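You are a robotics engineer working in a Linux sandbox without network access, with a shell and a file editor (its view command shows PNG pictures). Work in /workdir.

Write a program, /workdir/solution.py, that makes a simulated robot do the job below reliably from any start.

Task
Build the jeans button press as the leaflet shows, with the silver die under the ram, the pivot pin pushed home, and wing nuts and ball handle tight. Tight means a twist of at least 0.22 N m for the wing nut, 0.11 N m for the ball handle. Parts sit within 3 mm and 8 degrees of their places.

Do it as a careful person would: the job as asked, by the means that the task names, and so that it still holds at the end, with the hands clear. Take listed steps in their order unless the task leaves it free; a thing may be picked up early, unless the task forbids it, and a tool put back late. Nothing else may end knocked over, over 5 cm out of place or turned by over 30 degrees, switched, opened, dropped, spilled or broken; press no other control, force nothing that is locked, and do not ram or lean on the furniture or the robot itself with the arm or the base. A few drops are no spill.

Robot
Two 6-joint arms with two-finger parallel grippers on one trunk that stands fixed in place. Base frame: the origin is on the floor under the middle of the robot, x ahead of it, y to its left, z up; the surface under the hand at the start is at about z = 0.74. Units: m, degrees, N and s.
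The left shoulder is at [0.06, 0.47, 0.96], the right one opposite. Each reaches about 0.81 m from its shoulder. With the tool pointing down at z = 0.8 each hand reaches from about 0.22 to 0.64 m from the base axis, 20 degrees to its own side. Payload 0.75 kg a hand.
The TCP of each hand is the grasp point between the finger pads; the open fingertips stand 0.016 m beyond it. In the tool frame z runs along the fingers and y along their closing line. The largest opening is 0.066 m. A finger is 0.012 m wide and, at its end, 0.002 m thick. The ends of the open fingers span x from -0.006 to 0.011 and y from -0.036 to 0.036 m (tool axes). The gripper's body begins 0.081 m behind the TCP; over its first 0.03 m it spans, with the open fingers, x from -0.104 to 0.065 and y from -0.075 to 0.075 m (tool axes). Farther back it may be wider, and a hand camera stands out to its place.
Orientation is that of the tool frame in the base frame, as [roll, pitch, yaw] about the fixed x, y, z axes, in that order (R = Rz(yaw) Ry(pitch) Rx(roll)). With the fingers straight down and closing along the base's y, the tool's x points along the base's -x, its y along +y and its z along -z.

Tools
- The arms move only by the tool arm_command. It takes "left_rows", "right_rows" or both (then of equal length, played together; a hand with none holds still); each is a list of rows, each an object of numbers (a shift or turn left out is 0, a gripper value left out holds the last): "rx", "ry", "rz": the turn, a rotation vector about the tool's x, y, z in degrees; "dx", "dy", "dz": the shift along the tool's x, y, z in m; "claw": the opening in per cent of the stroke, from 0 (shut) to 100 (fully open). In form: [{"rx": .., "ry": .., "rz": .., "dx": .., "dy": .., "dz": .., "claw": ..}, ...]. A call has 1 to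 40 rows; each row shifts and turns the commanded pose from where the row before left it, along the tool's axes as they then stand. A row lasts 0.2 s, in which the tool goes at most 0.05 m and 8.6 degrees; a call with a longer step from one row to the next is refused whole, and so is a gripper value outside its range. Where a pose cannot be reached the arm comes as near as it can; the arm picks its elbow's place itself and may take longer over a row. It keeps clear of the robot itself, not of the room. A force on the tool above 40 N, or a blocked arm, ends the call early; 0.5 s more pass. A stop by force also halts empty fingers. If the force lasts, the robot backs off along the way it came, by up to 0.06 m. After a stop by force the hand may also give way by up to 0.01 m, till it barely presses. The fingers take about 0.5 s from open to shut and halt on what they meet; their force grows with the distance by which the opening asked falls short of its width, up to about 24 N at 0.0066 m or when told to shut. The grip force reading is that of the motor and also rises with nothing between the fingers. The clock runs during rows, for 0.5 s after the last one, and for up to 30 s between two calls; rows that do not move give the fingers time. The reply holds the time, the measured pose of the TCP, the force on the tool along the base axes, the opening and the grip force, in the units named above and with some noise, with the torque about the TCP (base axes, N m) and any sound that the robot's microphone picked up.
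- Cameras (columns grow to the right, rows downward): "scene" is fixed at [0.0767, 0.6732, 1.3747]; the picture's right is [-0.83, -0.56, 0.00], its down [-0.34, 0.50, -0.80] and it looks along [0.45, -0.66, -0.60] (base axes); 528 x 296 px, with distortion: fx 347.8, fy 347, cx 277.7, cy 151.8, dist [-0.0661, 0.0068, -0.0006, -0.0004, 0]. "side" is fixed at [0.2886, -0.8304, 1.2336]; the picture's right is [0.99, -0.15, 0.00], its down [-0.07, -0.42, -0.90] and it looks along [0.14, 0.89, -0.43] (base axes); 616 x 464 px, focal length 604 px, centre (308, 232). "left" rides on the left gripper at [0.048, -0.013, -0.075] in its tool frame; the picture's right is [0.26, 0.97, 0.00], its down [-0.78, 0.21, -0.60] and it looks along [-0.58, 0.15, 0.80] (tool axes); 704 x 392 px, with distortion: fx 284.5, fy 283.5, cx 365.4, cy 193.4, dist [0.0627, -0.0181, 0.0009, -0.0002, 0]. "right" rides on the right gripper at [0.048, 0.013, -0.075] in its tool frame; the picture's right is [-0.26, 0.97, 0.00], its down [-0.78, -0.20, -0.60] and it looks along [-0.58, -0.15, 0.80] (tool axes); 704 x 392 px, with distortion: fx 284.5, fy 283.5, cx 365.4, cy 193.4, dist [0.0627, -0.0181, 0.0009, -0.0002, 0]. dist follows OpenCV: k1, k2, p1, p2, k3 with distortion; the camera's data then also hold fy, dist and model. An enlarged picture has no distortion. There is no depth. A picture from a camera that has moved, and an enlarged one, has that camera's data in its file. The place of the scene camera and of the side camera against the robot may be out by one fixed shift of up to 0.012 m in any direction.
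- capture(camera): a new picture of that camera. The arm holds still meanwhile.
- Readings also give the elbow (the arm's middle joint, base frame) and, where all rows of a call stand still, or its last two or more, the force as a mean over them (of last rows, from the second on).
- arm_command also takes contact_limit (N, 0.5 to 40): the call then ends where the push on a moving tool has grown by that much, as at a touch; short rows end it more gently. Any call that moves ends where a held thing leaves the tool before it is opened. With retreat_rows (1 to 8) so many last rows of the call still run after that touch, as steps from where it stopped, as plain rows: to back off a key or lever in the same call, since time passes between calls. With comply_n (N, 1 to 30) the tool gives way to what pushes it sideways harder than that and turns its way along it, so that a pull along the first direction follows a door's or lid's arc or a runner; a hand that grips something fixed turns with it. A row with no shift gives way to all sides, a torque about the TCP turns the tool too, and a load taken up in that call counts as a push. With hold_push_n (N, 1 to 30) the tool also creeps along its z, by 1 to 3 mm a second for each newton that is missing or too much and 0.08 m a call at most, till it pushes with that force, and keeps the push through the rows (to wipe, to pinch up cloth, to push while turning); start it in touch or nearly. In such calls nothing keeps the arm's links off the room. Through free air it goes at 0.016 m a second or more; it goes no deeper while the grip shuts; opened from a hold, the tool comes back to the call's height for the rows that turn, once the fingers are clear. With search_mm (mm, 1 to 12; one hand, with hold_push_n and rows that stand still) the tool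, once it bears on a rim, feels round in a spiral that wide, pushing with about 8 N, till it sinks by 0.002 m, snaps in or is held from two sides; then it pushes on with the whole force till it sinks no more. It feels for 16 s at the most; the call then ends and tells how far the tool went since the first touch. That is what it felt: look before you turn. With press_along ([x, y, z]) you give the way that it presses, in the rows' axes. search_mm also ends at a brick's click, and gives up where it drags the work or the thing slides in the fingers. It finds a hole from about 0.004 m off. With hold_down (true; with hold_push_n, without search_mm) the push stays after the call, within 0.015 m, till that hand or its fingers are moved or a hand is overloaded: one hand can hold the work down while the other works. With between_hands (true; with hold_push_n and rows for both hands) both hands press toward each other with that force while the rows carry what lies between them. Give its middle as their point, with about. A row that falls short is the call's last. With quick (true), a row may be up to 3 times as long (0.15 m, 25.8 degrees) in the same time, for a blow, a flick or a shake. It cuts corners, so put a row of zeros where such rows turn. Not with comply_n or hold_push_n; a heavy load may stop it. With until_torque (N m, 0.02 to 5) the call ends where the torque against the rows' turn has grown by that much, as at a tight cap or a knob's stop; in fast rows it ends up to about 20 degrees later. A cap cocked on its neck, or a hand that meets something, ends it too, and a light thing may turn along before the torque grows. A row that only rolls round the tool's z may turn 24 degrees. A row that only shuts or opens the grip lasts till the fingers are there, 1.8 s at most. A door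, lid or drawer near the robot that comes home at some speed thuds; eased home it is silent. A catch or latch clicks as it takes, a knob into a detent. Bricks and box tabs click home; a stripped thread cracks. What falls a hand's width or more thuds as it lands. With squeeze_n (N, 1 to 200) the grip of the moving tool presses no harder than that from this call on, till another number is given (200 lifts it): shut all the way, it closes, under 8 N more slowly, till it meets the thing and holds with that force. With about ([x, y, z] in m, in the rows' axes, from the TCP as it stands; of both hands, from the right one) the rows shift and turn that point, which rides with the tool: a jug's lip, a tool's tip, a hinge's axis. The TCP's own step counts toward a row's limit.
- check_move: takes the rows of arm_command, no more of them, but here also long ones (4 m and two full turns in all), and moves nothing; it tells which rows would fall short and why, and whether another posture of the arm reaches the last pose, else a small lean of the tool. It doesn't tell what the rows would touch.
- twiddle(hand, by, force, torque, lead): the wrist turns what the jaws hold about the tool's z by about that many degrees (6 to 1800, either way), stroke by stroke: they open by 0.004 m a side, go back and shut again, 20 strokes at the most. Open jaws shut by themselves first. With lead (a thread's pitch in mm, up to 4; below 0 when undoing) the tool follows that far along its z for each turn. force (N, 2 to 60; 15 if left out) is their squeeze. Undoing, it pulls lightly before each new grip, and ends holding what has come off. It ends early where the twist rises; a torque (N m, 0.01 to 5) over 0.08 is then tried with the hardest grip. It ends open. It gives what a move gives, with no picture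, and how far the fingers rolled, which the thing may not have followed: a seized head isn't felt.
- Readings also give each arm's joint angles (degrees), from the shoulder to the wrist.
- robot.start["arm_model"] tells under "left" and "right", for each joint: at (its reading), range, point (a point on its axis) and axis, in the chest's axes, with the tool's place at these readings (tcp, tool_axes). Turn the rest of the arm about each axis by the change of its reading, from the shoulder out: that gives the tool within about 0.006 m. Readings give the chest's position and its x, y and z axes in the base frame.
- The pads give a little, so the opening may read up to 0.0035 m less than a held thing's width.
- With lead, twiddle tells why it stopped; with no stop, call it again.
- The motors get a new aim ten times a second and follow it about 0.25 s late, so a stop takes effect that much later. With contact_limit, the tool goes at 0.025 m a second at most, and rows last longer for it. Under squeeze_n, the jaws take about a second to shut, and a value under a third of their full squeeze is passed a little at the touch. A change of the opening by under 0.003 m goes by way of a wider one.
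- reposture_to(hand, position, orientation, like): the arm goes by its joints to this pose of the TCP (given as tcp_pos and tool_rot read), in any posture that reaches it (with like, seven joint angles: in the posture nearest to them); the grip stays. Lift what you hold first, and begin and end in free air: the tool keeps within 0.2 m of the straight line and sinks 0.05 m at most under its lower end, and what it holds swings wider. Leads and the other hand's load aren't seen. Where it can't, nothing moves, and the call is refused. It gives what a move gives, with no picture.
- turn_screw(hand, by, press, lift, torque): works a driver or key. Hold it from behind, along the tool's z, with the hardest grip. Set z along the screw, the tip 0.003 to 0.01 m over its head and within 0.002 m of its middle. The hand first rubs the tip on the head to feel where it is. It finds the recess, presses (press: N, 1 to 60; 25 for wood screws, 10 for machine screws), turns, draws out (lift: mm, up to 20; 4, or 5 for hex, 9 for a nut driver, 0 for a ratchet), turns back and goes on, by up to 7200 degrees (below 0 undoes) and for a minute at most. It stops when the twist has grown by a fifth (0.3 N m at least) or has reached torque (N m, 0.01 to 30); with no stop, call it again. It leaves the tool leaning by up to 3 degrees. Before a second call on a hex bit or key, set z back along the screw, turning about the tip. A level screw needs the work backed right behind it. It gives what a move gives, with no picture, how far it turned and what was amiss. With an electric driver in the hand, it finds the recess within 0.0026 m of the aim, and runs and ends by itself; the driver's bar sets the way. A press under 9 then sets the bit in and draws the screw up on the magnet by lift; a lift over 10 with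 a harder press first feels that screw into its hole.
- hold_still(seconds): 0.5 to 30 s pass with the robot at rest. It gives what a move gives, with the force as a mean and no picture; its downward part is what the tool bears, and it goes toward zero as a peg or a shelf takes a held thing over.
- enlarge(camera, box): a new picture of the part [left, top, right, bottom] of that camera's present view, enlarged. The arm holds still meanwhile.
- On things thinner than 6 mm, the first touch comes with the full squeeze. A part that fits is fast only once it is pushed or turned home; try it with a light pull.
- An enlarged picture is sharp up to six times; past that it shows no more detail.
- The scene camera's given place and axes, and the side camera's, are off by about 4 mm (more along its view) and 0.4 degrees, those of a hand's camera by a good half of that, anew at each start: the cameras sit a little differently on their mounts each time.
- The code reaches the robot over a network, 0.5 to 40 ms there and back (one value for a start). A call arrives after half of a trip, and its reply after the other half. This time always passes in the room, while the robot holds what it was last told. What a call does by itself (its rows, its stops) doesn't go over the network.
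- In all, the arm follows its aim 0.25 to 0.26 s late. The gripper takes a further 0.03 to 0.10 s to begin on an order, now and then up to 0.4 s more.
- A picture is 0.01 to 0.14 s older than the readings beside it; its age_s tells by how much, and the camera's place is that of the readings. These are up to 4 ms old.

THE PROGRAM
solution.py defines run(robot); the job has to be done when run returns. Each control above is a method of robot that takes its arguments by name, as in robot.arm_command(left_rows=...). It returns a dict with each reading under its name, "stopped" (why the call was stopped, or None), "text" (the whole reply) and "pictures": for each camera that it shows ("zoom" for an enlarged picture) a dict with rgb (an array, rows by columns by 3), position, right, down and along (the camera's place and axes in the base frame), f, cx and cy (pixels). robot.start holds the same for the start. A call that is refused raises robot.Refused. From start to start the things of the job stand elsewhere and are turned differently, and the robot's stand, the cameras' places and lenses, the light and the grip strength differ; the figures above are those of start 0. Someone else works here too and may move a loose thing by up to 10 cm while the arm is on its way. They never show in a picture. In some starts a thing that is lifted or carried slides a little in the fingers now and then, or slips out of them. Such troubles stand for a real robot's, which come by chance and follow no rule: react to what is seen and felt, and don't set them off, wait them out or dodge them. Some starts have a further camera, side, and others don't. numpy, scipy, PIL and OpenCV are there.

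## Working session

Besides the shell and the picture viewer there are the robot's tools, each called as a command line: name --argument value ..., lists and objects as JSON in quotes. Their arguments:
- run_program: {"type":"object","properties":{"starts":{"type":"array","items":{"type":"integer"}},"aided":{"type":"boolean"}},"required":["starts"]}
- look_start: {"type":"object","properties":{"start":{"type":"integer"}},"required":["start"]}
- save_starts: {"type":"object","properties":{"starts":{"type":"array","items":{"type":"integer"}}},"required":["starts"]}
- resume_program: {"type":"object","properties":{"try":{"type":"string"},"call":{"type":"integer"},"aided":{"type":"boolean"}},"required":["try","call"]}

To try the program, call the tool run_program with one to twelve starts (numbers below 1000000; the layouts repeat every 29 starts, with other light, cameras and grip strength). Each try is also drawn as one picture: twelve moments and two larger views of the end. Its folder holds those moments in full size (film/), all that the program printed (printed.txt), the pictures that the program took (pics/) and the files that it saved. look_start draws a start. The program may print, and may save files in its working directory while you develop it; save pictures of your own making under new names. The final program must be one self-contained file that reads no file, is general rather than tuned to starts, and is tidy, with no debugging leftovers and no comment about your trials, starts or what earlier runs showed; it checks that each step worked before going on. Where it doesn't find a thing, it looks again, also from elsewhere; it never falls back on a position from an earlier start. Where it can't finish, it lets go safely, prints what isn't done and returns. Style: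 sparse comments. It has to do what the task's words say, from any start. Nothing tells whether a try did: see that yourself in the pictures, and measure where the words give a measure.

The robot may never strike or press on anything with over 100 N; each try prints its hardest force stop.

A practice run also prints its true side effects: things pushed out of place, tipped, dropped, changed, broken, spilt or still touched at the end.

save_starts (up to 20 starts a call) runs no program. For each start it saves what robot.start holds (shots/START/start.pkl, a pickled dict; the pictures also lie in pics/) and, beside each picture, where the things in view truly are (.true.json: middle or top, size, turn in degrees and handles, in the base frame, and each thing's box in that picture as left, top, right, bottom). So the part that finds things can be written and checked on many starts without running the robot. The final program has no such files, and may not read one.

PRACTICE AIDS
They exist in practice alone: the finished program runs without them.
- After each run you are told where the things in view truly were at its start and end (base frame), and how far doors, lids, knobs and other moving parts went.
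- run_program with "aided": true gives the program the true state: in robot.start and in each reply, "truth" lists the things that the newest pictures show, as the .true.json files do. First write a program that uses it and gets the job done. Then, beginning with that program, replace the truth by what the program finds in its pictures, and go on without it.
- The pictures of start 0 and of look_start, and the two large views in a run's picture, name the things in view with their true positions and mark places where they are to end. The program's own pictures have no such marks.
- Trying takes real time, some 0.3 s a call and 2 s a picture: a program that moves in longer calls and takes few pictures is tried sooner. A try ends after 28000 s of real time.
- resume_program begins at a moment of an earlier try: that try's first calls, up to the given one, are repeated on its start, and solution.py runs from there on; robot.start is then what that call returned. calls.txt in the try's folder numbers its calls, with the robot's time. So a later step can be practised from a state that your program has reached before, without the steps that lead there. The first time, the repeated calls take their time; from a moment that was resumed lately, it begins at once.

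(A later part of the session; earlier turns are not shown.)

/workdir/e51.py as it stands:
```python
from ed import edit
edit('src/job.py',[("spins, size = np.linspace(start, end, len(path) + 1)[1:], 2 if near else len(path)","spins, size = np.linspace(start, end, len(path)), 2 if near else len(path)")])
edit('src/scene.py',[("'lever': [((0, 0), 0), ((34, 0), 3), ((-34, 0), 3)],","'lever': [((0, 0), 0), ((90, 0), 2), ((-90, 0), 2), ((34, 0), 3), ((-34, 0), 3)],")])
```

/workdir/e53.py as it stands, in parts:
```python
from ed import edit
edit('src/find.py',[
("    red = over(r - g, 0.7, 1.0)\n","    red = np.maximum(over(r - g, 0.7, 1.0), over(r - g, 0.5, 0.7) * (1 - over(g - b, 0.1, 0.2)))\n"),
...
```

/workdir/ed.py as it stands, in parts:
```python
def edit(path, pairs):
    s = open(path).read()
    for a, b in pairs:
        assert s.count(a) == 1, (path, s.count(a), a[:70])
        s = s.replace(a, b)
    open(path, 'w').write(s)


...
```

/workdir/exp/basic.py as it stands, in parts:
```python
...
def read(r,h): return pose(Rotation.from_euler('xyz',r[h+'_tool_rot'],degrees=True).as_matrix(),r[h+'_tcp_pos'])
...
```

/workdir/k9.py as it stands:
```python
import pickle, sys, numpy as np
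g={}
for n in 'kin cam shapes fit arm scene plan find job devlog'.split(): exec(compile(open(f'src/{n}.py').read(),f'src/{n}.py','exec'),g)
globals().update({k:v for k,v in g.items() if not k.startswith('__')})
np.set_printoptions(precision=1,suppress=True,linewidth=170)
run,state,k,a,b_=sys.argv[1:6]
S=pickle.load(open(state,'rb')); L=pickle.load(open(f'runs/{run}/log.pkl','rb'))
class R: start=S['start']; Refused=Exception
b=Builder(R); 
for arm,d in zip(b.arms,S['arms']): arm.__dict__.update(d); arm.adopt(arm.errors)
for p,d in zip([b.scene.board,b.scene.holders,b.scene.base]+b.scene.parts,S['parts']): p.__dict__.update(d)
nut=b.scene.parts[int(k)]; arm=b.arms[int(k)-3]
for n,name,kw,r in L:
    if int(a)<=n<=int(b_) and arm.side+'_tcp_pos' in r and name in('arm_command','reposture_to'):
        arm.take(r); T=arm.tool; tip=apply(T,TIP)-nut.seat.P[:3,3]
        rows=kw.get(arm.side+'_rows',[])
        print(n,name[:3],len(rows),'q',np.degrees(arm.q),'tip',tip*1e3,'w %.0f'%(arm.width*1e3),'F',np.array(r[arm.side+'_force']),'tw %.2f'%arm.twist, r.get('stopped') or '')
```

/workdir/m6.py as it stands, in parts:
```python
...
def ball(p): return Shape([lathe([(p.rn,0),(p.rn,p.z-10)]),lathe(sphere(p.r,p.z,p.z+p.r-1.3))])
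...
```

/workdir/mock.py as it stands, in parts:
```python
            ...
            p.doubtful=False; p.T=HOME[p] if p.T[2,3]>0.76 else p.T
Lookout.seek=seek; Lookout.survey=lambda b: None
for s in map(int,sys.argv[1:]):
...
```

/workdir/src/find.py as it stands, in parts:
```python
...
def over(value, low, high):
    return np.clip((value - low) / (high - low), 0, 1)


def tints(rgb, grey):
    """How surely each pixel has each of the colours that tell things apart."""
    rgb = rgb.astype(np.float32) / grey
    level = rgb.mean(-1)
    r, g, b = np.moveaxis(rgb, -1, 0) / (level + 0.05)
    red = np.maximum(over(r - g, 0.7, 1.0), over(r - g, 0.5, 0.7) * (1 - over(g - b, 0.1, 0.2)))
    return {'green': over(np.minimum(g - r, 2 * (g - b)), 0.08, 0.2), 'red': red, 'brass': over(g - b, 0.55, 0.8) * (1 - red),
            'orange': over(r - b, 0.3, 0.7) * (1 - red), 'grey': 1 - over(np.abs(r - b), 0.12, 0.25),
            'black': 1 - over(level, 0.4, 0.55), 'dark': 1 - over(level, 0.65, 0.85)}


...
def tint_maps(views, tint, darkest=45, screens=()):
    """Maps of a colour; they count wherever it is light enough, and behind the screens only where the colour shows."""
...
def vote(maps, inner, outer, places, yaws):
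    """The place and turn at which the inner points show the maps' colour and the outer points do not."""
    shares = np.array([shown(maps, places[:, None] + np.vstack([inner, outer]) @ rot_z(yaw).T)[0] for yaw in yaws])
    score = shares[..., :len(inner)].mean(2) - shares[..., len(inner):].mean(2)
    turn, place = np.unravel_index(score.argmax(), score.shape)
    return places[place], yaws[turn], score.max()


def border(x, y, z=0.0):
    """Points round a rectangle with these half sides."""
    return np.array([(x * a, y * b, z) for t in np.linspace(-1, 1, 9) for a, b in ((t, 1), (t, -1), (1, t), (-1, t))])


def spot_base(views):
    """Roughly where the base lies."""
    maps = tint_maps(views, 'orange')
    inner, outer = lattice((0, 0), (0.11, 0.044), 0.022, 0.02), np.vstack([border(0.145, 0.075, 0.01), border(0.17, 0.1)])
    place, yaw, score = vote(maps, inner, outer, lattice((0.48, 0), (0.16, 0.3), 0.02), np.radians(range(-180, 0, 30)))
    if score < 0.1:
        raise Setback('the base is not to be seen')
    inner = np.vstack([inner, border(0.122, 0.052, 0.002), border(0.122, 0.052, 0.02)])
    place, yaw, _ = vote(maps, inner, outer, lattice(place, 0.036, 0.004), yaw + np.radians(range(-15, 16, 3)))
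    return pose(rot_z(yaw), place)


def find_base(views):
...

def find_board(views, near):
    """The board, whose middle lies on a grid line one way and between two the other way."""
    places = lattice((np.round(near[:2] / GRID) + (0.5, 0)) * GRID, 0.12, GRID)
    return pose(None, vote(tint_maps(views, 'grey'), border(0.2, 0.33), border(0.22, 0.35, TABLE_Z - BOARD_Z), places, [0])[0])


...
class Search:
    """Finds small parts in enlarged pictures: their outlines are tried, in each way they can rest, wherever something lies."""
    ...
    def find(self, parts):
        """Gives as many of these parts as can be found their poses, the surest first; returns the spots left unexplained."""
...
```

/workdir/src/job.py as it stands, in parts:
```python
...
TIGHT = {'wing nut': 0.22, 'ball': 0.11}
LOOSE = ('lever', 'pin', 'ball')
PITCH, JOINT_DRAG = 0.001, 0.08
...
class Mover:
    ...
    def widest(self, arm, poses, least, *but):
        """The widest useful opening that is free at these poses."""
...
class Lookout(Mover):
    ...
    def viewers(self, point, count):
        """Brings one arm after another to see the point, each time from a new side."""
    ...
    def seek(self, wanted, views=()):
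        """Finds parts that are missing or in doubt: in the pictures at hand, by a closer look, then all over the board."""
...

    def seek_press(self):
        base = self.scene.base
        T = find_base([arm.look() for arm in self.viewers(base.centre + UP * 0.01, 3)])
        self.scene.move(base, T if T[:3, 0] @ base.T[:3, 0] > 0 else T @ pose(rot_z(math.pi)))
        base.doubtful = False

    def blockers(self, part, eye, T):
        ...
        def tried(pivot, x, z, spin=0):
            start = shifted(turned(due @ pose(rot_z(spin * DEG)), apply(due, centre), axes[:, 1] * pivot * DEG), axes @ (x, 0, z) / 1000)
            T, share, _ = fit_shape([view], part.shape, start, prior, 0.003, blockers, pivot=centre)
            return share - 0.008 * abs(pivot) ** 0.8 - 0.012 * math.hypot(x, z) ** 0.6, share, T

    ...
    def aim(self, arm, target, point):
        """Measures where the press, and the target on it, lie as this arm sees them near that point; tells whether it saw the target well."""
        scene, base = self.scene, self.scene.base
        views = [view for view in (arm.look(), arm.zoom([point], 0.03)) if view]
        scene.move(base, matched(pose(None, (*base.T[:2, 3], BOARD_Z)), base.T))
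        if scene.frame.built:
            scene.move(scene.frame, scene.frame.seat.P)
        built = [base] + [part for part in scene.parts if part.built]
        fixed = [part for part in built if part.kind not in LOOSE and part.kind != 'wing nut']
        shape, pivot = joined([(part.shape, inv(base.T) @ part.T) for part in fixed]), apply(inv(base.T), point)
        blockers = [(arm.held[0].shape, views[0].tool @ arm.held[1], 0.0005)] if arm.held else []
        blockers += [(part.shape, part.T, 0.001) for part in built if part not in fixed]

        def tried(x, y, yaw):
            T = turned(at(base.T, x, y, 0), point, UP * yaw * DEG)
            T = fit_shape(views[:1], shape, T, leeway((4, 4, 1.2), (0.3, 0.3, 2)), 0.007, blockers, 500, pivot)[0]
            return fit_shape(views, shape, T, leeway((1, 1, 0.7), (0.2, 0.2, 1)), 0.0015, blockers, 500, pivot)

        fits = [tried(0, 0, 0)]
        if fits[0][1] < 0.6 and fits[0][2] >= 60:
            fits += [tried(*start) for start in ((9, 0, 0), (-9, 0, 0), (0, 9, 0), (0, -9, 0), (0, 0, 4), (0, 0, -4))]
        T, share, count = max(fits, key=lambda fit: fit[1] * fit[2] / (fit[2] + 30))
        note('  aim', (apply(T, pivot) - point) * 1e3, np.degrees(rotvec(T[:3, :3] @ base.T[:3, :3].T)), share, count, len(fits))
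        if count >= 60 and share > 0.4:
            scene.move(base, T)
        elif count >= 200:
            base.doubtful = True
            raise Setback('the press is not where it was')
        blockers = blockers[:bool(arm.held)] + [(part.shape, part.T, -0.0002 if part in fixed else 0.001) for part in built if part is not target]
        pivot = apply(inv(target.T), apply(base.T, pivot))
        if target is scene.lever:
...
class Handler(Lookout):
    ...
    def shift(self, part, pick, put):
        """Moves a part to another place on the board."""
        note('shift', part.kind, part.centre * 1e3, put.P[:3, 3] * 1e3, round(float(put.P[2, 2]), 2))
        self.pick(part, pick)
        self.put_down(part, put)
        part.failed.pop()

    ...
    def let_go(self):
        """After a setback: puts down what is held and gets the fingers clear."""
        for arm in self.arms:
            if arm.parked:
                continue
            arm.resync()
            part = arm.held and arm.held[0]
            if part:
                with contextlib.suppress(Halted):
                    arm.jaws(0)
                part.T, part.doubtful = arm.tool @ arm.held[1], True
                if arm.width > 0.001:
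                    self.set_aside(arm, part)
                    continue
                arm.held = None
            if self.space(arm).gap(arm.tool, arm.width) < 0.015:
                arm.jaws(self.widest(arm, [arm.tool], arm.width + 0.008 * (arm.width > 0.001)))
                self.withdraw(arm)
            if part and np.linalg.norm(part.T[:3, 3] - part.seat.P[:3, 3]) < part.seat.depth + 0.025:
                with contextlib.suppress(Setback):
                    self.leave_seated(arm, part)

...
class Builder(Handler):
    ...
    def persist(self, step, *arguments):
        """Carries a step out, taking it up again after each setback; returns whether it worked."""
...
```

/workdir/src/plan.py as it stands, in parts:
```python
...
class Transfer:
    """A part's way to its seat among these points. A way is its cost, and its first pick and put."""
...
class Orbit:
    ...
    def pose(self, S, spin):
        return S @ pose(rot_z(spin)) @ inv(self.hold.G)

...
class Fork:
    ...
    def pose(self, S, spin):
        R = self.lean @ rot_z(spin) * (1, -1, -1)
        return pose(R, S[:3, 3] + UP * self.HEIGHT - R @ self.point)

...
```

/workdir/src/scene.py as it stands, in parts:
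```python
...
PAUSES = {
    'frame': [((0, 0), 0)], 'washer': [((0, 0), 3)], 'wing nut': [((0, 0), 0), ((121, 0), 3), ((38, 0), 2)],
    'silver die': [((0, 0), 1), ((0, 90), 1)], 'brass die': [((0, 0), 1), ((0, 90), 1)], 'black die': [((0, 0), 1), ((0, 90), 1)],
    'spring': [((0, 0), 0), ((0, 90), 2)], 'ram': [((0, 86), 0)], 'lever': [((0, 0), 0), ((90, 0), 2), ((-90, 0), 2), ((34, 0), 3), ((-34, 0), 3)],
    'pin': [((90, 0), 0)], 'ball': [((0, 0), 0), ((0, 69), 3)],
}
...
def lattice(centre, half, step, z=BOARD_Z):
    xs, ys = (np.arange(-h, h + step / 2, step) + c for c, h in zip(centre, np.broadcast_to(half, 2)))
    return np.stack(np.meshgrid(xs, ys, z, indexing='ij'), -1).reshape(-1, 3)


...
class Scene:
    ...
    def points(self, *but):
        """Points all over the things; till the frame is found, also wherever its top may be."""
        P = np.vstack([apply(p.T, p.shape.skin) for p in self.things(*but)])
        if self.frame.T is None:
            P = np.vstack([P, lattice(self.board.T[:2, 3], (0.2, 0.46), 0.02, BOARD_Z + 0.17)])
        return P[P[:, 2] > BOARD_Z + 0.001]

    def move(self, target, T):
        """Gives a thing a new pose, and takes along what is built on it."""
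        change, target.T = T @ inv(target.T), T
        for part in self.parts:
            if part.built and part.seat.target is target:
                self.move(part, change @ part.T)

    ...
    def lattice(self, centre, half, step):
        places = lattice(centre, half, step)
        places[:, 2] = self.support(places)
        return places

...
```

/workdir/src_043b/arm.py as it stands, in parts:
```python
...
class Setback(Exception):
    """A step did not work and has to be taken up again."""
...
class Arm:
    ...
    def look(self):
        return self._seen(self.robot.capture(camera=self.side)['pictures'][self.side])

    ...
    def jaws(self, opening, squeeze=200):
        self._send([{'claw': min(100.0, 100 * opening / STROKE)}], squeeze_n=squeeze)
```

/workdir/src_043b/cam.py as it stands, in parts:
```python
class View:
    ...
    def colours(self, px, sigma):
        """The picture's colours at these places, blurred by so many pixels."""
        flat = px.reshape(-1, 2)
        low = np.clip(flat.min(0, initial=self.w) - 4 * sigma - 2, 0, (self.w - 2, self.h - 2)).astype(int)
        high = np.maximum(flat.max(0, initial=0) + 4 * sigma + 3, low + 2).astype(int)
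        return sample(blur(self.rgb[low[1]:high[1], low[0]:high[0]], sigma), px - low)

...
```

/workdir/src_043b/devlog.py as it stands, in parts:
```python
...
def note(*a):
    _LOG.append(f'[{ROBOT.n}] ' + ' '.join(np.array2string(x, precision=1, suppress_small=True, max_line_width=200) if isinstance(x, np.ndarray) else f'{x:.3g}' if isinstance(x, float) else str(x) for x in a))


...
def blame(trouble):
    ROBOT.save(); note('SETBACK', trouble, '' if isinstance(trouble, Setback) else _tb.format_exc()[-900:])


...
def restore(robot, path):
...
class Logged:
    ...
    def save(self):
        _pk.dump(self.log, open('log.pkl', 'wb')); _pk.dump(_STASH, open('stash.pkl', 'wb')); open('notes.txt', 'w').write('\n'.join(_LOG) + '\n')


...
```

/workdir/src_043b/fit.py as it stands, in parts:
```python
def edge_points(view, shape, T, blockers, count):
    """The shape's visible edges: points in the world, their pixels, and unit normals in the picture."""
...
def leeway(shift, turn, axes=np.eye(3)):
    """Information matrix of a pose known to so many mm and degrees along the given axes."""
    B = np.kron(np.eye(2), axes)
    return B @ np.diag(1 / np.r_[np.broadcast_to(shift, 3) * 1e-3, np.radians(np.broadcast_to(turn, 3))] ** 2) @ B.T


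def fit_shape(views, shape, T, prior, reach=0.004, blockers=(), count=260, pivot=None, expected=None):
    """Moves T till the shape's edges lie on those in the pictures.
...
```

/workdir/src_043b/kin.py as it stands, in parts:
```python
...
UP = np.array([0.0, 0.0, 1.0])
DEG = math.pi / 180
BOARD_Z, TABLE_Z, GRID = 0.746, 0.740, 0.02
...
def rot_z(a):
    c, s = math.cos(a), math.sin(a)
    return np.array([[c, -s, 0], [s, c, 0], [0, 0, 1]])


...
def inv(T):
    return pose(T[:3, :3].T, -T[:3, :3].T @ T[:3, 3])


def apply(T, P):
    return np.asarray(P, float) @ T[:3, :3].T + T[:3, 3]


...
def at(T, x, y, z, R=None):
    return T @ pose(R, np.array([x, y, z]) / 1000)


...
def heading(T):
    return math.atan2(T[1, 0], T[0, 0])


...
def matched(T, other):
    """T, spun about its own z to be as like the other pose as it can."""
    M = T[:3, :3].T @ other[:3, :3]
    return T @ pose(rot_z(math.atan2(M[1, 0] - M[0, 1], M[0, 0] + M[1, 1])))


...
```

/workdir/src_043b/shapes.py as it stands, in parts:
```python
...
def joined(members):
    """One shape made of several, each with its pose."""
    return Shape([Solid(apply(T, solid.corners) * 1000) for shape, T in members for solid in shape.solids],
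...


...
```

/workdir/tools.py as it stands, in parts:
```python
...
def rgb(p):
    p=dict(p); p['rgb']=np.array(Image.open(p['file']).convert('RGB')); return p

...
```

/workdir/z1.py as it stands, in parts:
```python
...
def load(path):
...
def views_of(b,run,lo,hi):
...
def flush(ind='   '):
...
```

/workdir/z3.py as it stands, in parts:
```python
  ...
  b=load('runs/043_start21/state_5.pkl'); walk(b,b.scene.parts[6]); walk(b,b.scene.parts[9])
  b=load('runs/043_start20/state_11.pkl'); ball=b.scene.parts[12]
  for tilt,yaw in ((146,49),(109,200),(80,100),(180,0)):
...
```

View /workdir/tmp/ov.png

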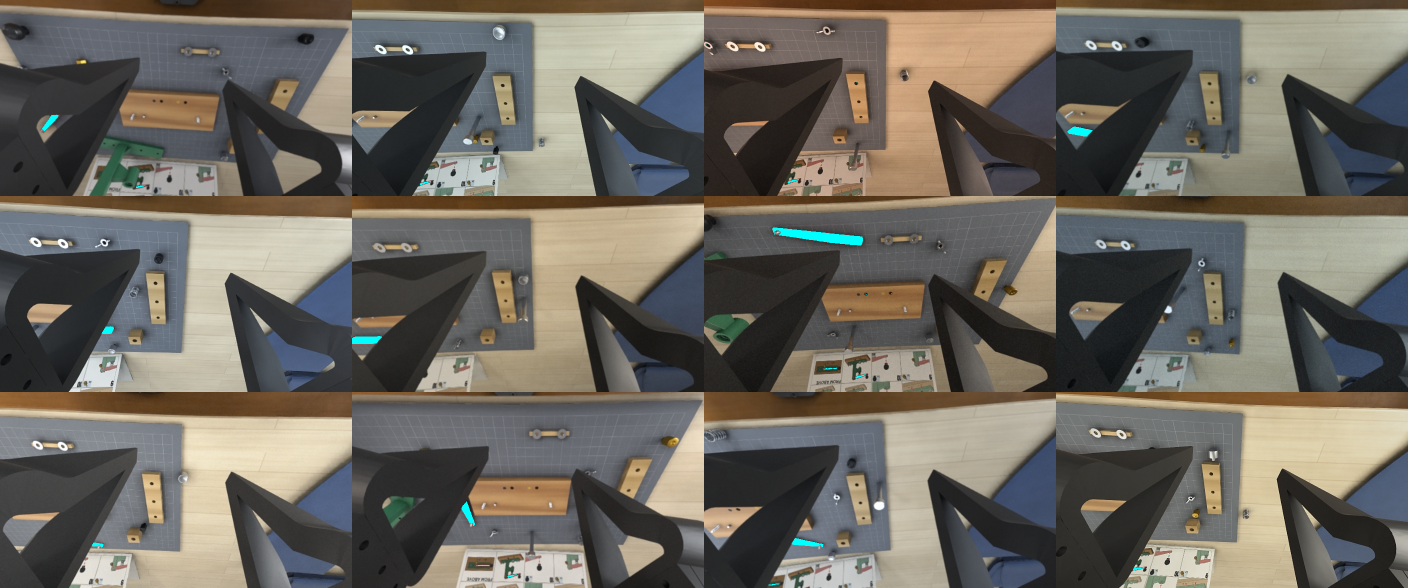

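```bash
cd /workdir && export OMP_NUM_THREADS=1 && cat > e54.py <<'EOF'
from ed import edit
edit('src/job.py',[
('''        base = self.scene.base
        T = find_base([arm.look() for arm in self.viewers(base.centre + UP * 0.01, 3)])
        self.scene.move(base, T if T[:3, 0] @ base.T[:3, 0] > 0 else T @ pose(rot_z(math.pi)))
        base.doubtful = False
''','''        """Finds the press anew after it has been moved."""
        base, shape = self.scene.base, self.press_shape()[0]
        T = find_press([arm.look() for arm in self.viewers(base.centre + UP * 0.01, 3)], shape, matched(pose(None, (*base.T[:2, 3], BOARD_Z)), base.T))
        self.scene.move(base, T)
        base.doubtful = False
'''),
('''    def seek_press(self):''','''    def press_shape(self):
        """The parts of the press that have no play, as one shape in the base's axes; and those parts."""
        base = self.scene.base
        fixed = [base] + [part for part in self.scene.parts if part.built and part.kind not in LOOSE]
        return joined([(part.shape, inv(base.T) @ part.T) for part in fixed]), fixed

    def seek_press(self):'''),
('''        built = [base] + [part for part in scene.parts if part.built]
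        fixed = [part for part in built if part.kind not in LOOSE and part.kind != 'wing nut']
        shape, pivot = joined([(part.shape, inv(base.T) @ part.T) for part in fixed]), apply(inv(base.T), point)
''','''        built, pivot = [base] + [part for part in scene.parts if part.built], apply(inv(base.T), point)
        shape, fixed = self.press_shape()
'''),
("LOOSE = ('lever', 'pin', 'ball')","LOOSE = ('wing nut', 'lever', 'pin', 'ball')"),
])
edit('src/find.py',[
('''def spot_base(views):
    """Roughly where the base lies."""
    maps = tint_maps(views, 'orange')
    inner, outer = lattice((0, 0), (0.11, 0.044), 0.022, 0.02), np.vstack([border(0.145, 0.075, 0.01), border(0.17, 0.1)])
    place, yaw, score = vote(maps, inner, outer, lattice((0.48, 0), (0.16, 0.3), 0.02), np.radians(range(-180, 0, 30)))
''','''def spot_base(views, near=(0.48, 0), within=(0.16, 0.3), tint=('orange',)):
    """Roughly where the base lies, by these colours."""
    maps = tint_maps(views, *tint)
    inner, outer = lattice((0, 0), (0.11, 0.044), 0.022, 0.02), np.vstack([border(0.145, 0.075, 0.01), border(0.17, 0.1)])
    place, yaw, score = vote(maps, inner, outer, lattice(near, within, 0.02), np.radians(range(-180, 0, 30)))
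'''.replace(", tint=('orange',)",", tint='orange'").replace("*tint","tint").replace("by these colours","by this colour")),
("            'orange': over(r - b, 0.3, 0.7) * (1 - red), 'grey'","            'orange': orange, 'press': np.maximum(orange, green), 'grey'"),
("    return {'green': over(np.minimum(g - r, 2 * (g - b)), 0.08, 0.2), 'red': red,","    green, orange = over(np.minimum(g - r, 2 * (g - b)), 0.08, 0.2), over(r - b, 0.3, 0.7) * (1 - red)\n    return {'green': green, 'red': red,"),
('''def find_board(''','''def find_press(views, shape, last):
    """The pose of the press, which has this shape, near its last one."""
    rough, fits = spot_base(views, last[:2, 3], 0.1, 'press'), []
    for start in (rough if rough[:3, 0] @ last[:3, 0] > 0 else rough @ pose(rot_z(math.pi)), last):
        for x, y, yaw in ((0, 0, 0), (0, 12, 0), (0, -12, 0), (14, 0, 0), (-14, 0, 0), (0, 0, 7), (0, 0, -7)):
            T = fit_shape(views, shape, at(start, x, y, 0, rot_z(yaw * DEG)), leeway((8, 8, 0.5), (0.2, 0.2, 4)), 0.01, count=500)[0]
            fits.append(fit_shape(views, shape, T, leeway((3, 3, 1), (0.4, 0.4, 2)), 0.003, count=500))
    T, share, _ = max(fits, key=lambda fit: fit[1])
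    note('press', T[:3, 3] * 1e3, heading(T) / DEG, T[:3, 2], [round(f[1], 2) for f in fits])
    if share < 0.3:
        raise Setback('the press is not to be seen')
    return T


def find_board('''),
])
EOF
python e54.py; cat > z8.py <<'EOF'
exec(open('z1.py').read())
np.set_printoptions(precision=2)
b=load('runs/043_start367/state_4in.pkl'); print(b.scene.base.T[:3,3],heading(b.scene.base.T)/DEG)
shape=b.press_shape()[0]
for lo,hi in ((715,725),(726,734),(735,745)):
    V=[v for v in views_of(b,'043_start367',lo,hi) if v.dist.any()]; t=time.time()
    try: T=find_press(V,shape,b.scene.base.T)
    except Setback as e: print(e)
    print(lo,len(V),'%.0fs'%(time.time()-t)); flush()
b.scene.move(b.scene.base,T)
V=views_of(b,'043_start367',711,714); a=V[0].arm
a.look=lambda: V[0]; a.zoom=lambda *x: V[1]
try: print(b.aim(a,b.scene.base,b.scene.parts[4].centre))
except Setback as e: print(e)
flush()
b=load('runs/043_start20/state_11.pkl'); ball=b.scene.parts[12]
for lo,hi in ((1185,1192),(1185,1213),(1250,1307),(1471,1477)):
    ball.T=None; V=[v for v in views_of(b,'043_start20',lo,hi) if not v.dist.any()]; t=time.time()
    Search(b.scene,V).find([ball]); print(lo,hi,len(V),'%.0fs'%(time.time()-t)); flush()
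EOF
python z8.py
```

```text
[ 0.53 -0.02  0.75] -89.4913479862254
715 3 4s
    [0] press [483.6 -21.1 746.4] -112 [-0. -0.  1.] [0.3, 0.28, 0.24, 0.31, 0.27, 0.3, 0.31, 0.14, 0.1, 0.16, 0.15, 0.14, 0.09, 0.12]
the press is not to be seen
726 3 4s
    [0] press [486.2 -18.  746. ] -112 [ 0. -0.  1.] [0.24, 0.23, 0.11, 0.3, 0.23, 0.24, 0.24, 0.12, 0.13, 0.12, 0.12, 0.09, 0.1, 0.11]
the press is not to be seen
735 3 3s
    [0] press [486.2 -18.3 745.6] -112 [ 0. -0.  1.] [0.25, 0.22, 0.12, 0.29, 0.23, 0.24, 0.25, 0.11, 0.14, 0.12, 0.11, 0.11, 0.1, 0.11]
the press is not where it was
    [0]   aim [ 7.6  3.1 -0.5] [ 0.1 -0.  11.3] 0.097 544 7
1185 1192 2 5s
    [0] found ball [322.4 -41.1 762.8] -0.85 0.197 rival 0.0248 DOUBT
1185 1213 8 12s
    [0] found ball [322.3 -41.3 763.2] -0.85 0.194 rival 0.0599 DOUBT
1250 1307 28 19s
    [0] found ball [322.  -41.3 763.4] -0.85 0.274 rival 0.161 
1471 1477 2 4s
    [0] found ball [322.6 -41.6 763.6] -0.85 0.156 rival 0.0978 DOUBT
```

```bash
cd /workdir && export OMP_NUM_THREADS=1 && cat > z9.py <<'EOF'
exec(open('z1.py').read())
b=load('runs/043_start367/state_4in.pkl'); shape=b.press_shape()[0]; T0=b.scene.base.T
V=[v for v in views_of(b,'043_start367',704,725) if v.dist.any()]; print([v.n for v in V])
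T=find_press(V[-3:],shape,T0); tiles=[]
for v in V:
    im=v.rgb.copy()
    for q in edge_points(v,shape,T if v.n>714 else T0,[],400)[1]: cv2.circle(im,(int(q[0]*16),int(q[1]*16)),12,(0,255,255),-1,cv2.LINE_AA,4)
    tiles.append(im)
tiles.append(tiles[0]*0)
Image.fromarray(np.vstack([np.hstack(tiles[i:i+2]) for i in (0,2,4)])).save('tmp/ov.png')
EOF
python z9.py; python k9.py 043_start367 runs/043_start367/state_4in.pkl 4 706 719 | cut -c1-180
```

```text
[704, 713, 720, 723, 725]
707 arm 21 q [  28.2   53.1   59.9   29.5   59.  -151.1] tip [-0.3 -0.1  7.4] w 43 F [-0.2 -1.  -0.6] tw -0.05 
708 arm 1 q [  28.2   53.1   59.9   29.5   59.  -151.2] tip [-0.2 -0.1  7.5] w 21 F [ 3.1  1.1 -0.1] tw -0.01 
709 arm 40 q [27.2 53.1 58.8 28.1 57.6 36.8] tip [11.2 -6.3 13.9] w 21 F [ 4.3 -1.9 -0.8] tw 0.09 
710 arm 8 q [27.2 53.1 59.1 27.7 58.  78.2] tip [10.4 -7.3 12. ] w 20 F [ 7.  -0.8  0.4] tw 0.09 
711 arm 7 q [26.9 53.1 58.6 30.8 60.  58.6] tip [ 4.4 -2.4 18.5] w 21 F [0.7 0.3 0.3] tw 0.03 
712 arm 1 q [26.9 53.  58.3 31.  60.  58.6] tip [ 5.3 -0.9 20.8] w 42 F [-0.5  0.9  0. ] tw -0.00 
715 rep 0 q [26.9 53.  58.3 31.  60.  58.6] tip [ 5.4 -0.7 21.1] w 43 F [ 3.1  1.6 -0.4] tw -0.03 
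716 arm 1 q [26.9 52.8 58.3 31.4 59.5 58.6] tip [ 7.8  0.8 24.8] w 64 F [ 4.   2.  -0.5] tw -0.04 
717 arm 6 q [24.9 47.5 61.2 31.1 62.3 57.9] tip [  8.2 -20.1  61.1] w 65 F [ 6.7  4.  -0.6] tw -0.02 
718 arm 40 q [  46.3   25.6   87.   -16.3   37.7 -108.2] tip [-63.4  27.9 133. ] w 65 F [ 1.5 -3.9  0.1] tw -0.07 
719 arm 1 q [  46.4   25.6   87.   -16.5   38.  -107.4] tip [-63.8  27.1 132.7] w 65 F [-2.2 -8.3 -1.4] tw -0.07 
```

View /workdir/tmp/ov.png

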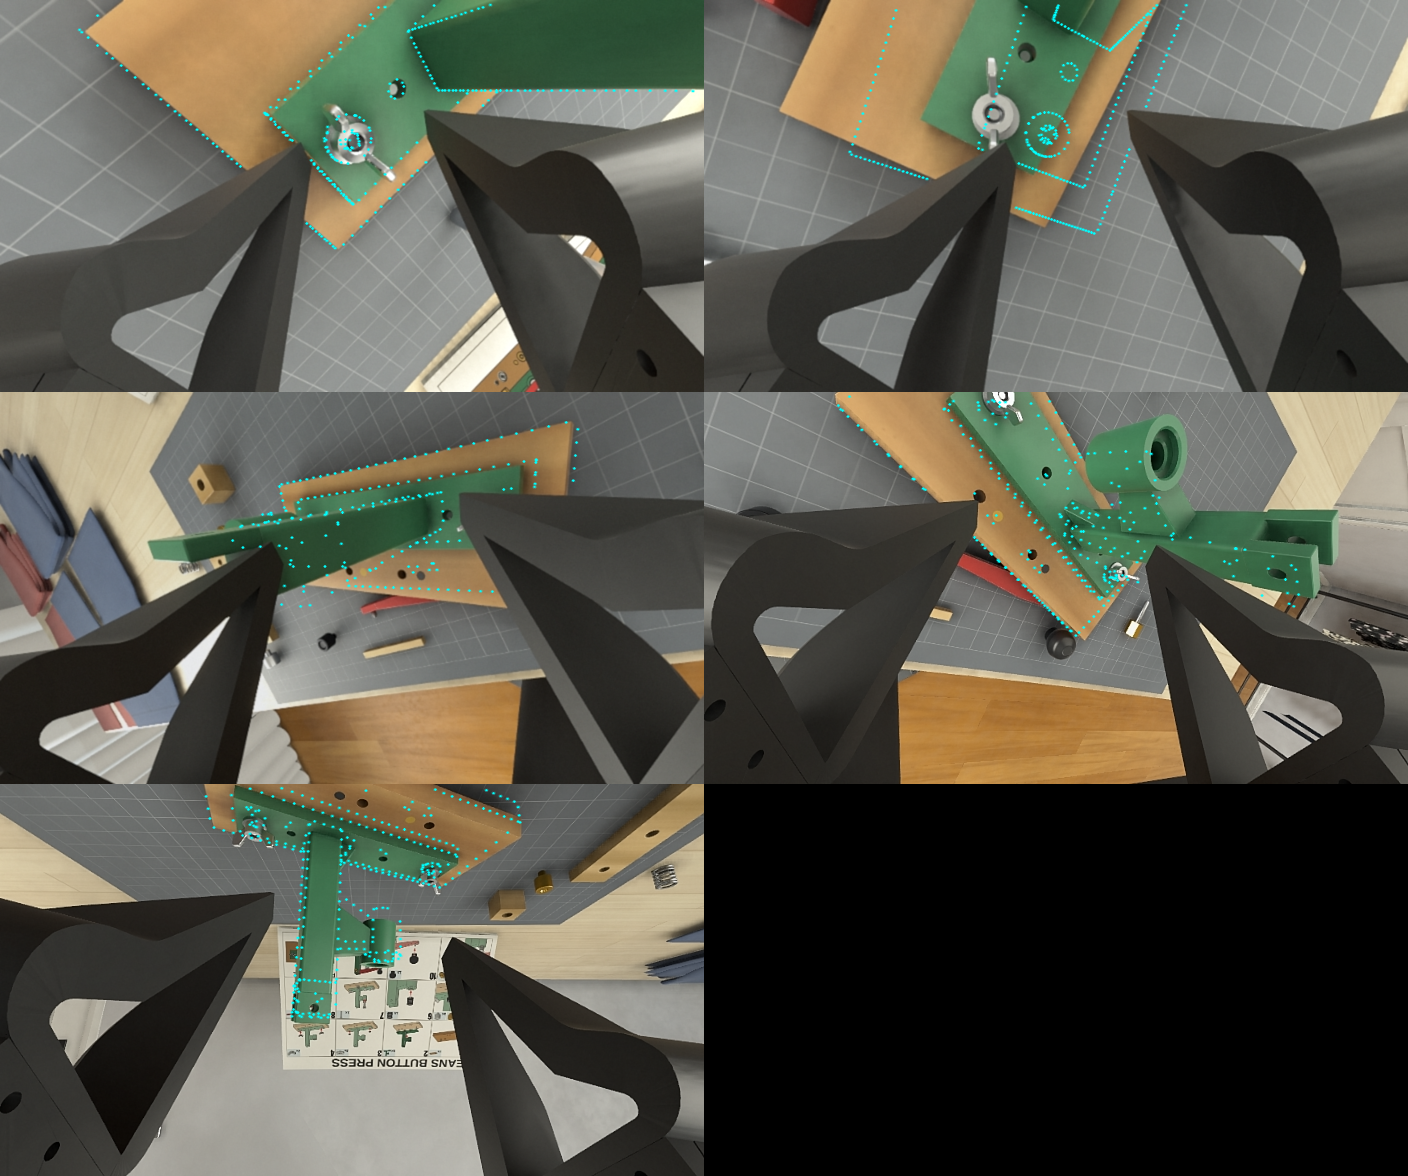

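```bash
cd /workdir && export OMP_NUM_THREADS=1 && cat > e55.py <<'EOF'
from ed import edit
edit('src/job.py',[
('''        T, share, count = max(fits, key=lambda fit: fit[1] * fit[2] / (fit[2] + 30))
''','''        if max(fit[1] for fit in fits) < 0.42 and fits[0][2] >= 200:
            fits += [tried(*rot_z(k * math.pi / 4)[:2, 0] * far, yaw) for k in range(8) for far in (16, 26) for yaw in (-5, 5)]
        T, share, count = max(fits, key=lambda fit: fit[1] * fit[2] / (fit[2] + 30))
'''),
("arm.jaws(self.widest(arm, [arm.tool], arm.width + 0.008 * (arm.width > 0.001)))","arm.jaws(arm.width + 0.008 * (arm.width > 0.001))"),
])
edit('src/find.py',[("    if share < 0.3:\n        raise Setback('the press is not to be seen')","    if share < 0.36:\n        raise Setback('the press is not to be seen')")])
EOF
python e55.py; cat > z8.py <<'EOF'
exec(open('z1.py').read())
np.set_printoptions(precision=2)
b=load('runs/043_start367/state_4in.pkl')
V=views_of(b,'043_start367',711,714); a=V[0].arm
a.look=lambda: V[0]; a.zoom=lambda *x: V[1]; t=time.time()
try: print(b.aim(a,b.scene.base,b.scene.parts[4].centre),time.time()-t)
except Setback as e: print(e)
flush()
b=load('runs/043_start360/state_9.pkl'); T0=b.scene.base.T; print(T0[:3,3]*1e3,heading(T0)/DEG); shape=b.press_shape()[0]
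V=[v for v in views_of(b,'043_start360',1059,1074) if v.dist.any()]
for x,y,yaw in ((30,20,20),(-40,-50,-35)):
    t=time.time(); find_press(V[:3],shape,at(T0,x,y,0,rot_z(yaw*DEG))); flush(); print(time.time()-t)
EOF
python z8.py; cat exp/r41.py; cat mk.sh; sed -i 's/^Lookout.seek=seek/Lookout.seek=seek/' mock.py; python mock.py 12 3 2>&1 | tail
```

```text
True 3.8750462532043457
    [0]   aim [-20.9  -1.1  -0.1] [ 0.2  0.7 -6.4] 0.672 671 39
    [0]   aim base [-0.   0.2  0.2] [-0.  -0.   0.1] 0.982 492
[455.17 134.13 746.64] -96.21942387099844
    [0] press [455.2 134.  745.6] -96.4 [ 0. -0.  1.] [0.62, 0.16, 0.61, 0.62, 0.62, 0.61, 0.61, 0.1, 0.1, 0.13, 0.1, 0.11, 0.1, 0.11]
4.995984077453613
    [0] press [455.2 134.  745.6] -96.4 [ 0. -0.  1.] [0.62, 0.62, 0.18, 0.62, 0.62, 0.61, 0.61, 0.07, 0.08, 0.09, 0.06, 0.08, 0.08, 0.07]
5.360212087631226


def main(robot):
    b = restore(robot, '/workdir/runs/040_start322/state_4in.pkl')
    nut = b.scene.parts[4]
    note('===== nut', nut.built)
    ROBOT.limit = robot.start0.get('clock', 0) + 1250
    try:
        b.screw_nut(nut)
    except Overtime:
        note('OVERTIME')
    except Setback as s:
        blame(s)
#!/bin/sh
# mk.sh files... : dev build
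cd /workdir; cat src/kin.py src/cam.py src/shapes.py src/fit.py src/arm.py src/scene.py src/plan.py $(ls src/find.py 2>/dev/null) src/job.py src/devlog.py "$@" > solution.py && python -c "compile(open('solution.py').read(),'s','exec')"
START 12 left [] calls 899 pics 179 clock 1313 cpu 67
    1 x no free way 
START 3 left [] calls 866 pics 175 clock 1259 cpu 46
```

```bash
cd /workdir && export OMP_NUM_THREADS=1 && grep -B4 -A3 "no free way" tmp/mock_12.txt | cut -c1-200; grep -n "checkpoint survey" runs/043_start21/notes.txt; cat > exp/r44.py <<'EOF'


def main(robot):
    b = restore(robot, '/workdir/runs/043_start21/state_survey.pkl')
    lever = b.scene.lever
    t0 = ROBOT.clock = robot.start0.get('clock', 0)
    note('===== stage')
    b.persist(b.stage)
    note('clock', ROBOT.clock)
    def detour(ways):
        PAUSES['lever'] = ways
        tr = Transfer(b.scene, b.arms, lever, b.scene.points(lever))
        cost, pick, put = tr.detour(tr.first)
        note('detour', cost, pick and (pick.hold.arm.side, pick.hold.grip, round(pick.hold.pitch / DEG), pick.hold.flip))
        try:
            b.shift(lever, pick, put)
        except Setback as s:
            blame(s)
            b.let_go()
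            b.seek([p for p in b.scene.parts if p.doubtful])
        note('lever now', lever.centre * 1e3, lever.T[2, :3] * 100, 'clock', ROBOT.clock)
    for k in range(5):
        if lever.T[2, 2] > 0.9:
            if k > 2:
                break
            note('===== topple')
            detour([((48, 0), 3), ((-48, 0), 3)])
        else:
            note('===== right it')
            detour([((34, 0), 3), ((-34, 0), 3)])
EOF
./mk.sh exp/r44.py
```

```text
[31] go right 3 [ 46.1  24.5 122.2  39.2 -41.8 154.1]
[34]   fit frame [0. 0. 0.] [0. 0. 0.] 0.8 200 1
[40]   width 26 of 26 off [-0.1  0.5 -0.5]
[42]   gauge frame [0. 0. 0.] [0. 0. 0.] 0.8 3
[42] SETBACK no free way 
[44] go right 10 [ 48.4  32.9  99.3  53.2 -34.8 138.8]
[46]   gauge frame [0. 0. 0.] [0. 0. 0.] 0.8 3
[60]   press 3.2/50.5 1.7/45.6 0.8/40.9 0.2/36.4 0.4/32.1 0.3/27.2 0.1/22.2 0.1/17.2 0.1/12.1 0.2/7.1 0.2/2.8 0.3/1.2 0.2/-0.7 0.4/-2.3 0.2/-4.2 turn [-0.  -1.5 -0.7]
45:[97] checkpoint survey
```

resume_program --try "runs/043_start21" --call 97

```text
start 21: the program ran to its end; ended at 529 s after 204 calls; force stops 0; side effects: none; picture: runs/044_start21/film.png
truly, at the start (base frame, m): press frame middle [0.529, -0.334, 0.831], turned 31.0 degrees; washer middle [0.372, 0.075, 0.755], turned -90.0 degrees; washer middle [0.372, 0.025, 0.755], turned -90.0 degrees; button die middle [0.335, 0.261, 0.759], turned 175.0 degrees; rivet die middle [0.648, 0.141, 0.759], turned 65.0 degrees; eyelet die middle [0.712, 0.195, 0.759], turned -113.0 degrees; return spring middle [0.682, 0.349, 0.753], turned -58.0 degrees; press ram middle [0.567, 0.165, 0.789], turned 59.0 degrees; press lever middle [0.434, -0.022, 0.756], turned -90.0 degrees; pivot pin middle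 [0.428, -0.21, 0.754], turned -90.0 degrees; wing nut middle [0.576, -0.19, 0.755], turned 20.0 degrees; wing nut middle [0.373, -0.2, 0.755], turned -171.0 degrees; ball handle middle [0.35, -0.121, 0.763], turned -44.0 degrees; press base middle [0.529, -0.02, 0.765], turned -90.0 degrees; grey project board middle [0.532, -0.02, 0.758], turned -90.0 degrees
truly, at the end (base frame, m): press frame middle [0.529, -0.334, 0.831], turned 31.0 degrees; washer middle [0.372, 0.075, 0.755], turned -90.0 degrees; washer middle [0.372, 0.025, 0.755], turned -90.0 degrees; button die middle [0.335, 0.261, 0.759], turned 175.0 degrees; rivet die middle [0.648, 0.141, 0.759], turned 65.0 degrees; eyelet die middle [0.712, 0.195, 0.759], turned -113.0 degrees; return spring middle [0.682, 0.349, 0.753], turned -58.0 degrees; press ram middle [0.367, 0.177, 0.755], turned -31.0 degrees; press lever middle [0.435, -0.021, 0.752], turned -99.0 degrees; pivot pin middle [0.428, -0.21, 0.754], turned -90.0 degrees; wing nut middle [0.576, -0.19, 0.755], turned 20.0 degrees; wing nut middle [0.373, -0.2, 0.755], turned -171.0 degrees; ball handle middle [0.35, -0.121, 0.763], turned -44.0 degrees; press base middle [0.529, -0.02, 0.765], turned -90.0 degrees; grey project board middle [0.532, -0.02, 0.758], turned -90.0 degrees
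```

```bash
cd /workdir && grep -v "go left\|go right" runs/044_start21/notes.txt | cut -c1-200 | tail -60
```

```text
[147] lever now [ 425.  -270.8  759.9] [ -0.2 -76.   65. ] clock 251
[147] ===== right it
[147] detour 16.2 ('right', ((10, 0, 12), (0, 1, 0), 11.6, 5.5, 0), 0, 1)
[147] shift lever [ 425.  -270.8  759.9] [425.5  61.  749.2] 0.83
[150]   fit lever [-3.3 -1.2 -0.4] [ 1.8  0.3 -0.3] 0.616 259 1
[161] SETBACK something is in the way 
[171] lever (0, 0) [array([23., 35.]), array([16., 33.])]
[171] lever (90, 0) [array([24., 44.]), array([13., 28.])]
[171] lever (-90, 0) [array([13., 32.]), array([41., 72.])]
[171] seek 0 4 missing [] doubtful [] 0
[171] lever now [ 419.6 -292.5  750.5] [   0.  -100.     2.6] clock 291
[171] ===== right it
[171] detour 19.9 ('right', ((25, 0, 9.9), (0, 0, 1), 19.8, -1, 1), 0, 1)
[171] shift lever [ 419.6 -292.5  750.5] [414.5 -19.  752.2] 0.83
[175]   fit lever [1.2 0.  0.9] [0.7 0.6 0. ] 0.944 259 1
[190]   width 19.5 of 19.8 off [0.7 1.1 2.4]
[192]   gauge lever [-0.6 -0.  -0.2] [1.1 1.  0.7] 0.935 1
[194]   gauge lever [-0.7 -0.1  0.7] [-0.8 -0.2 -0.1] 0.915 1
[199]   press 2.6/4.3 2.1/1.7 0.7/-0.0 1.5/-1.4 1.3/-3.1 turn [ 0.  -0.2 -0.5]
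[202]   let go [-10.    1.1  -0.1] 29.8
[204]   fit lever [-9.2  8.9 -0.2] [ 0.1  0.1 10.3] 0.418 221 7
[204] SETBACK the lever has not stayed as it was put down 
[216] lever (0, 0) [array([19., 36.]), array([23., 41.])]
[216] lever (90, 0) [array([25., 48.]), array([13., 31.])]
[216] lever (-90, 0) [array([10., 28.]), array([39., 73.])]
[216] seek 0 4 missing [] doubtful [] 0
[216] lever now [429.4 -21.3 750.8] [  -1.  -100.     0.7] clock 375
[216] ===== right it
[216] detour 20.2 ('right', ((25, 0, 9.9), (0, 0, 1), 19.8, -1, 1), 0, -1)
[216] shift lever [429.4 -21.3 750.8] [414.5 -19.  752.2] 0.83
[219]   fit lever [-0.1  0.9  0.3] [-0.6  0.1 -0.2] 0.756 232 1
[228]   width 19.5 of 19.8 off [-0.2 -1.4  2.6]
[230]   gauge lever [ 0.1  0.1 -0.3] [-0.4 -0.1  0. ] 0.7 1
[232]   gauge lever [0.1 0.1 0.1] [-0.1  0.1 -0.1] 0.738 1
[240]   press 3.0/7.0 1.9/3.0 2.4/4.2 0.6/0.9 0.6/0.9 0.6/0.4 0.2/-1.4 0.3/-3.6 turn [ 0.1  0.6 -0.5]
[243]   let go [-10.1  -0.8   0.7] 29.8
[245]   fit lever [11.1 -0.1  0.5] [ 0.6 -0.  -1.8] 0.346 240 7
[245] SETBACK the lever has not stayed as it was put down 
[256] lever (0, 0) [array([19., 35.]), array([21., 38.])]
[256] lever (90, 0) [array([11., 27.]), array([25., 46.])]
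[256] lever (-90, 0) [array([40., 75.]), array([10., 26.])]
[256] seek 0 4 missing [] doubtful [] 0
[256] lever now [430.7 -22.5 751.1] [  -0.6 -100.     1.1] clock 440
[256] ===== right it
[256] detour 22.5 ('right', ((25, 0, 9.9), (0, 0, 1), 19.8, -1, 1), 0, 1)
[256] shift lever [430.7 -22.5 751.1] [414.5 -19.  752.2] 0.83
[259]   fit lever [-0.3  1.1  0.1] [-0.4 -0.4 -0.1] 0.921 259 1
[269]   width 19.5 of 19.8 off [-0.5 -2.   6.9]
[271]   gauge lever [-0.1 -0.  -0.3] [ 0.6 -0.1  0.5] 0.911 1
[274]   gauge lever [-0.6  0.   0.5] [-1.1  0.2 -0.1] 0.918 1
[284]   press 0.1/9.2 0.9/4.4 1.3/3.2 1.8/1.6 1.7/0.5 1.7/0.1 2.2/-0.4 1.1/-2.2 1.3/-2.2 1.3/-2.3 turn [-0.5  0.1 -0.5]
[287]   let go [-9.5 -0.4  1.7] 29.8
[289]   fit lever [-8.9 14.2 -0.7] [ 0.4 -0.  10.9] 0.385 226 7
[289] SETBACK the lever has not stayed as it was put down 
[301] lever (0, 0) [array([20., 36.]), array([23., 40.])]
[301] lever (90, 0) [array([25., 44.]), array([13., 32.])]
[301] lever (-90, 0) [array([40., 74.]), array([11., 29.])]
[301] seek 0 4 missing [] doubtful [] 0
[301] lever now [433.8 -21.6 750.9] [  -0.7 -100.     1. ] clock 529
[301] cpu 80.4 clock 529
```

```bash
cd /workdir && export OMP_NUM_THREADS=1 && grep -v "go left\|go right" runs/044_start21/notes.txt | cut -c1-200 | head -24; ls runs/044_start21/pics | head -8; python - <<'EOF'
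import pickle,numpy as np
np.set_printoptions(precision=1,suppress=True)
L=pickle.load(open('runs/044_start21/log.pkl','rb'))
for n,name,kw,r in L:
    if (193<=n<=204 or 236<=n<=244) and 'right_tcp_pos' in r: print(n,name[:4],np.array(r['right_tcp_pos'])*1e3,np.array(r['right_tool_rot']),r['right_gripper_width'],r['right_force'],r['right_gripper_force'])
EOF
python ov3.py 3 0.65 044_start21:147,150,194,204,232,245
```

```text
[97] ===== stage
[97] stage? wing nut 4.61 4.61
[97] stage? brass die inf inf
[97] shift ram [565.2 165.3 788.8] [381.4 217.1 751.9] 0.07
[100]   fit ram [-0.4 -0.1 -0.5] [-0.3 -0.1 -0. ] 0.832 161 1
[108]   width 21 of 22 off [0.4 0.6 0.2]
[110]   gauge ram [-0.1  0.   0.1] [-0.   0.5 -0.4] 0.91 3
[112]   gauge ram [-0.  0.  0.] [-0.1  0.2 -0.1] 0.836 3
[118]   press 1.0/7.8 0.1/3.7 0.9/0.4 0.8/-0.1 0.7/-0.2 0.4/-0.2 turn [-0.1 -0.1  0. ]
[120]   let go [ 0.2 -0.3  0.1] 46
[122]   fit ram [ 5.8 -2.7  0.5] [-0.2 -0.4  2.7] 0.691 162 7
[122] clock 211
[122] ===== topple
[122] detour 15.5 ('right', ((10, 0, 12), (0, 1, 0), 11.6, 5.5, 0), 10, 1)
[122] shift lever [432.1 -21.8 756.2] [ 420.  -272.6  753.3] 0.67
[126]   fit lever [0.1 1.  0. ] [ 0.1 -0.1 -0.1] 0.898 259 1
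[133]   width 11.5 of 11.6 off [-0.4 -1.4  0.4]
[135]   gauge lever [ 0.1  0.2 -0.2] [-0.   0.7 -0.1] 0.933 1
[137]   gauge lever [-0.1  0.1  0.2] [ 0.2 -0.2 -0.1] 0.932 1
[143]   press 1.4/7.5 1.3/4.1 0.9/1.8 0.6/-0.2 0.5/-1.6 0.9/-3.0 turn [0.4 0.3 0.2]
[145]   let go [0.6 0.8 1.6] 21.6
[147]   fit lever [ 5.   9.2 -0.1] [ 1.4 -0.1  0.4] 0.472 259 7
[147] lever now [ 425.  -270.8  759.9] [ -0.2 -76.   65. ] clock 251
[147] ===== right it
114_zoom.json
114_zoom.png
118_zoom.json
118_zoom.png
129_zoom.json
129_zoom.png
131_zoom.json
131_zoom.png
193 arm_ [401.4 -48.7 798. ] [125.2  -2.8  77.2] 0.0195 [-2.0, -3.4, -1.4] 32.8
195 arm_ [402.2 -50.3 770.9] [125.8  -1.6  76.2] 0.0195 [-1.4, -3.4, -0.2] 33.4
196 repo [402.5 -49.9 768.2] [125.7  -1.9  75.8] 0.0195 [-1.3, -4.1, -0.7] 33.0
197 repo [403.6 -47.5 766.5] [125.5  -2.   76.5] 0.0195 [-1.9, -3.8, -0.4] 32.9
198 repo [403.8 -46.8 765.1] [125.5  -2.3  76.5] 0.0195 [-0.3, -1.8, -0.9] 32.7
199 repo [403.6 -46.9 763.4] [125.5  -1.9  76.9] 0.0195 [-1.7, -2.8, -0.5] 32.9
200 repo [403.4 -47.  763.1] [125.6  -2.   76.7] 0.0195 [0.2, -1.5, -0.6] 33.1
201 arm_ [405.4 -46.2 766.3] [125.5  -2.3  76.9] 0.0225 [0.5, 1.1, -0.2] 0.0
202 arm_ [393.5 -45.7 763.3] [125.8  -1.9  76.8] 0.0225 [2.3, 3.6, -3.1] 0.0
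203 arm_ [360.3 -41.6 783.9] [126.2  -1.4  76.5] 0.0225 [2.0, 3.9, -3.3] 0.1
236 repo [404.8 -43.5 766.6] [-124.3    2.8 -102.5] 0.0195 [-1.3, -3.5, -0.3] 32.9
237 repo [404.9 -43.5 766.6] [-124.3    3.2 -102.7] 0.0195 [-0.4, -0.8, -2.0] 33.2
238 repo [405.  -43.6 766.1] [-124.3    3.2 -102.7] 0.0195 [0.6, -0.8, -1.7] 33.5
239 repo [404.8 -44.3 764.3] [-124.3    3.1 -102.8] 0.0195 [-1.0, -1.5, -1.4] 32.8
240 repo [404.4 -44.2 762.2] [-124.4    3.  -102.7] 0.0195 [-1.7, -2.5, 0.7] 33.5
241 repo [404.4 -44.2 762.2] [-124.4    3.  -102.7] 0.0195 [1.8, 2.7, 0.3] 32.4
242 arm_ [405.3 -43.9 766. ] [-124.3    3.3 -102.8] 0.0225 [-0.1, 1.9, -0.7] 0.0
243 arm_ [394.2 -44.9 762.9] [-124.6    2.7 -103.3] 0.0225 [1.5, 2.3, -3.7] 0.0
244 arm_ [360.  -40.8 781. ] [-124.9    2.  -103.5] 0.0225 [1.6, 3.4, -3.2] 0.1
```

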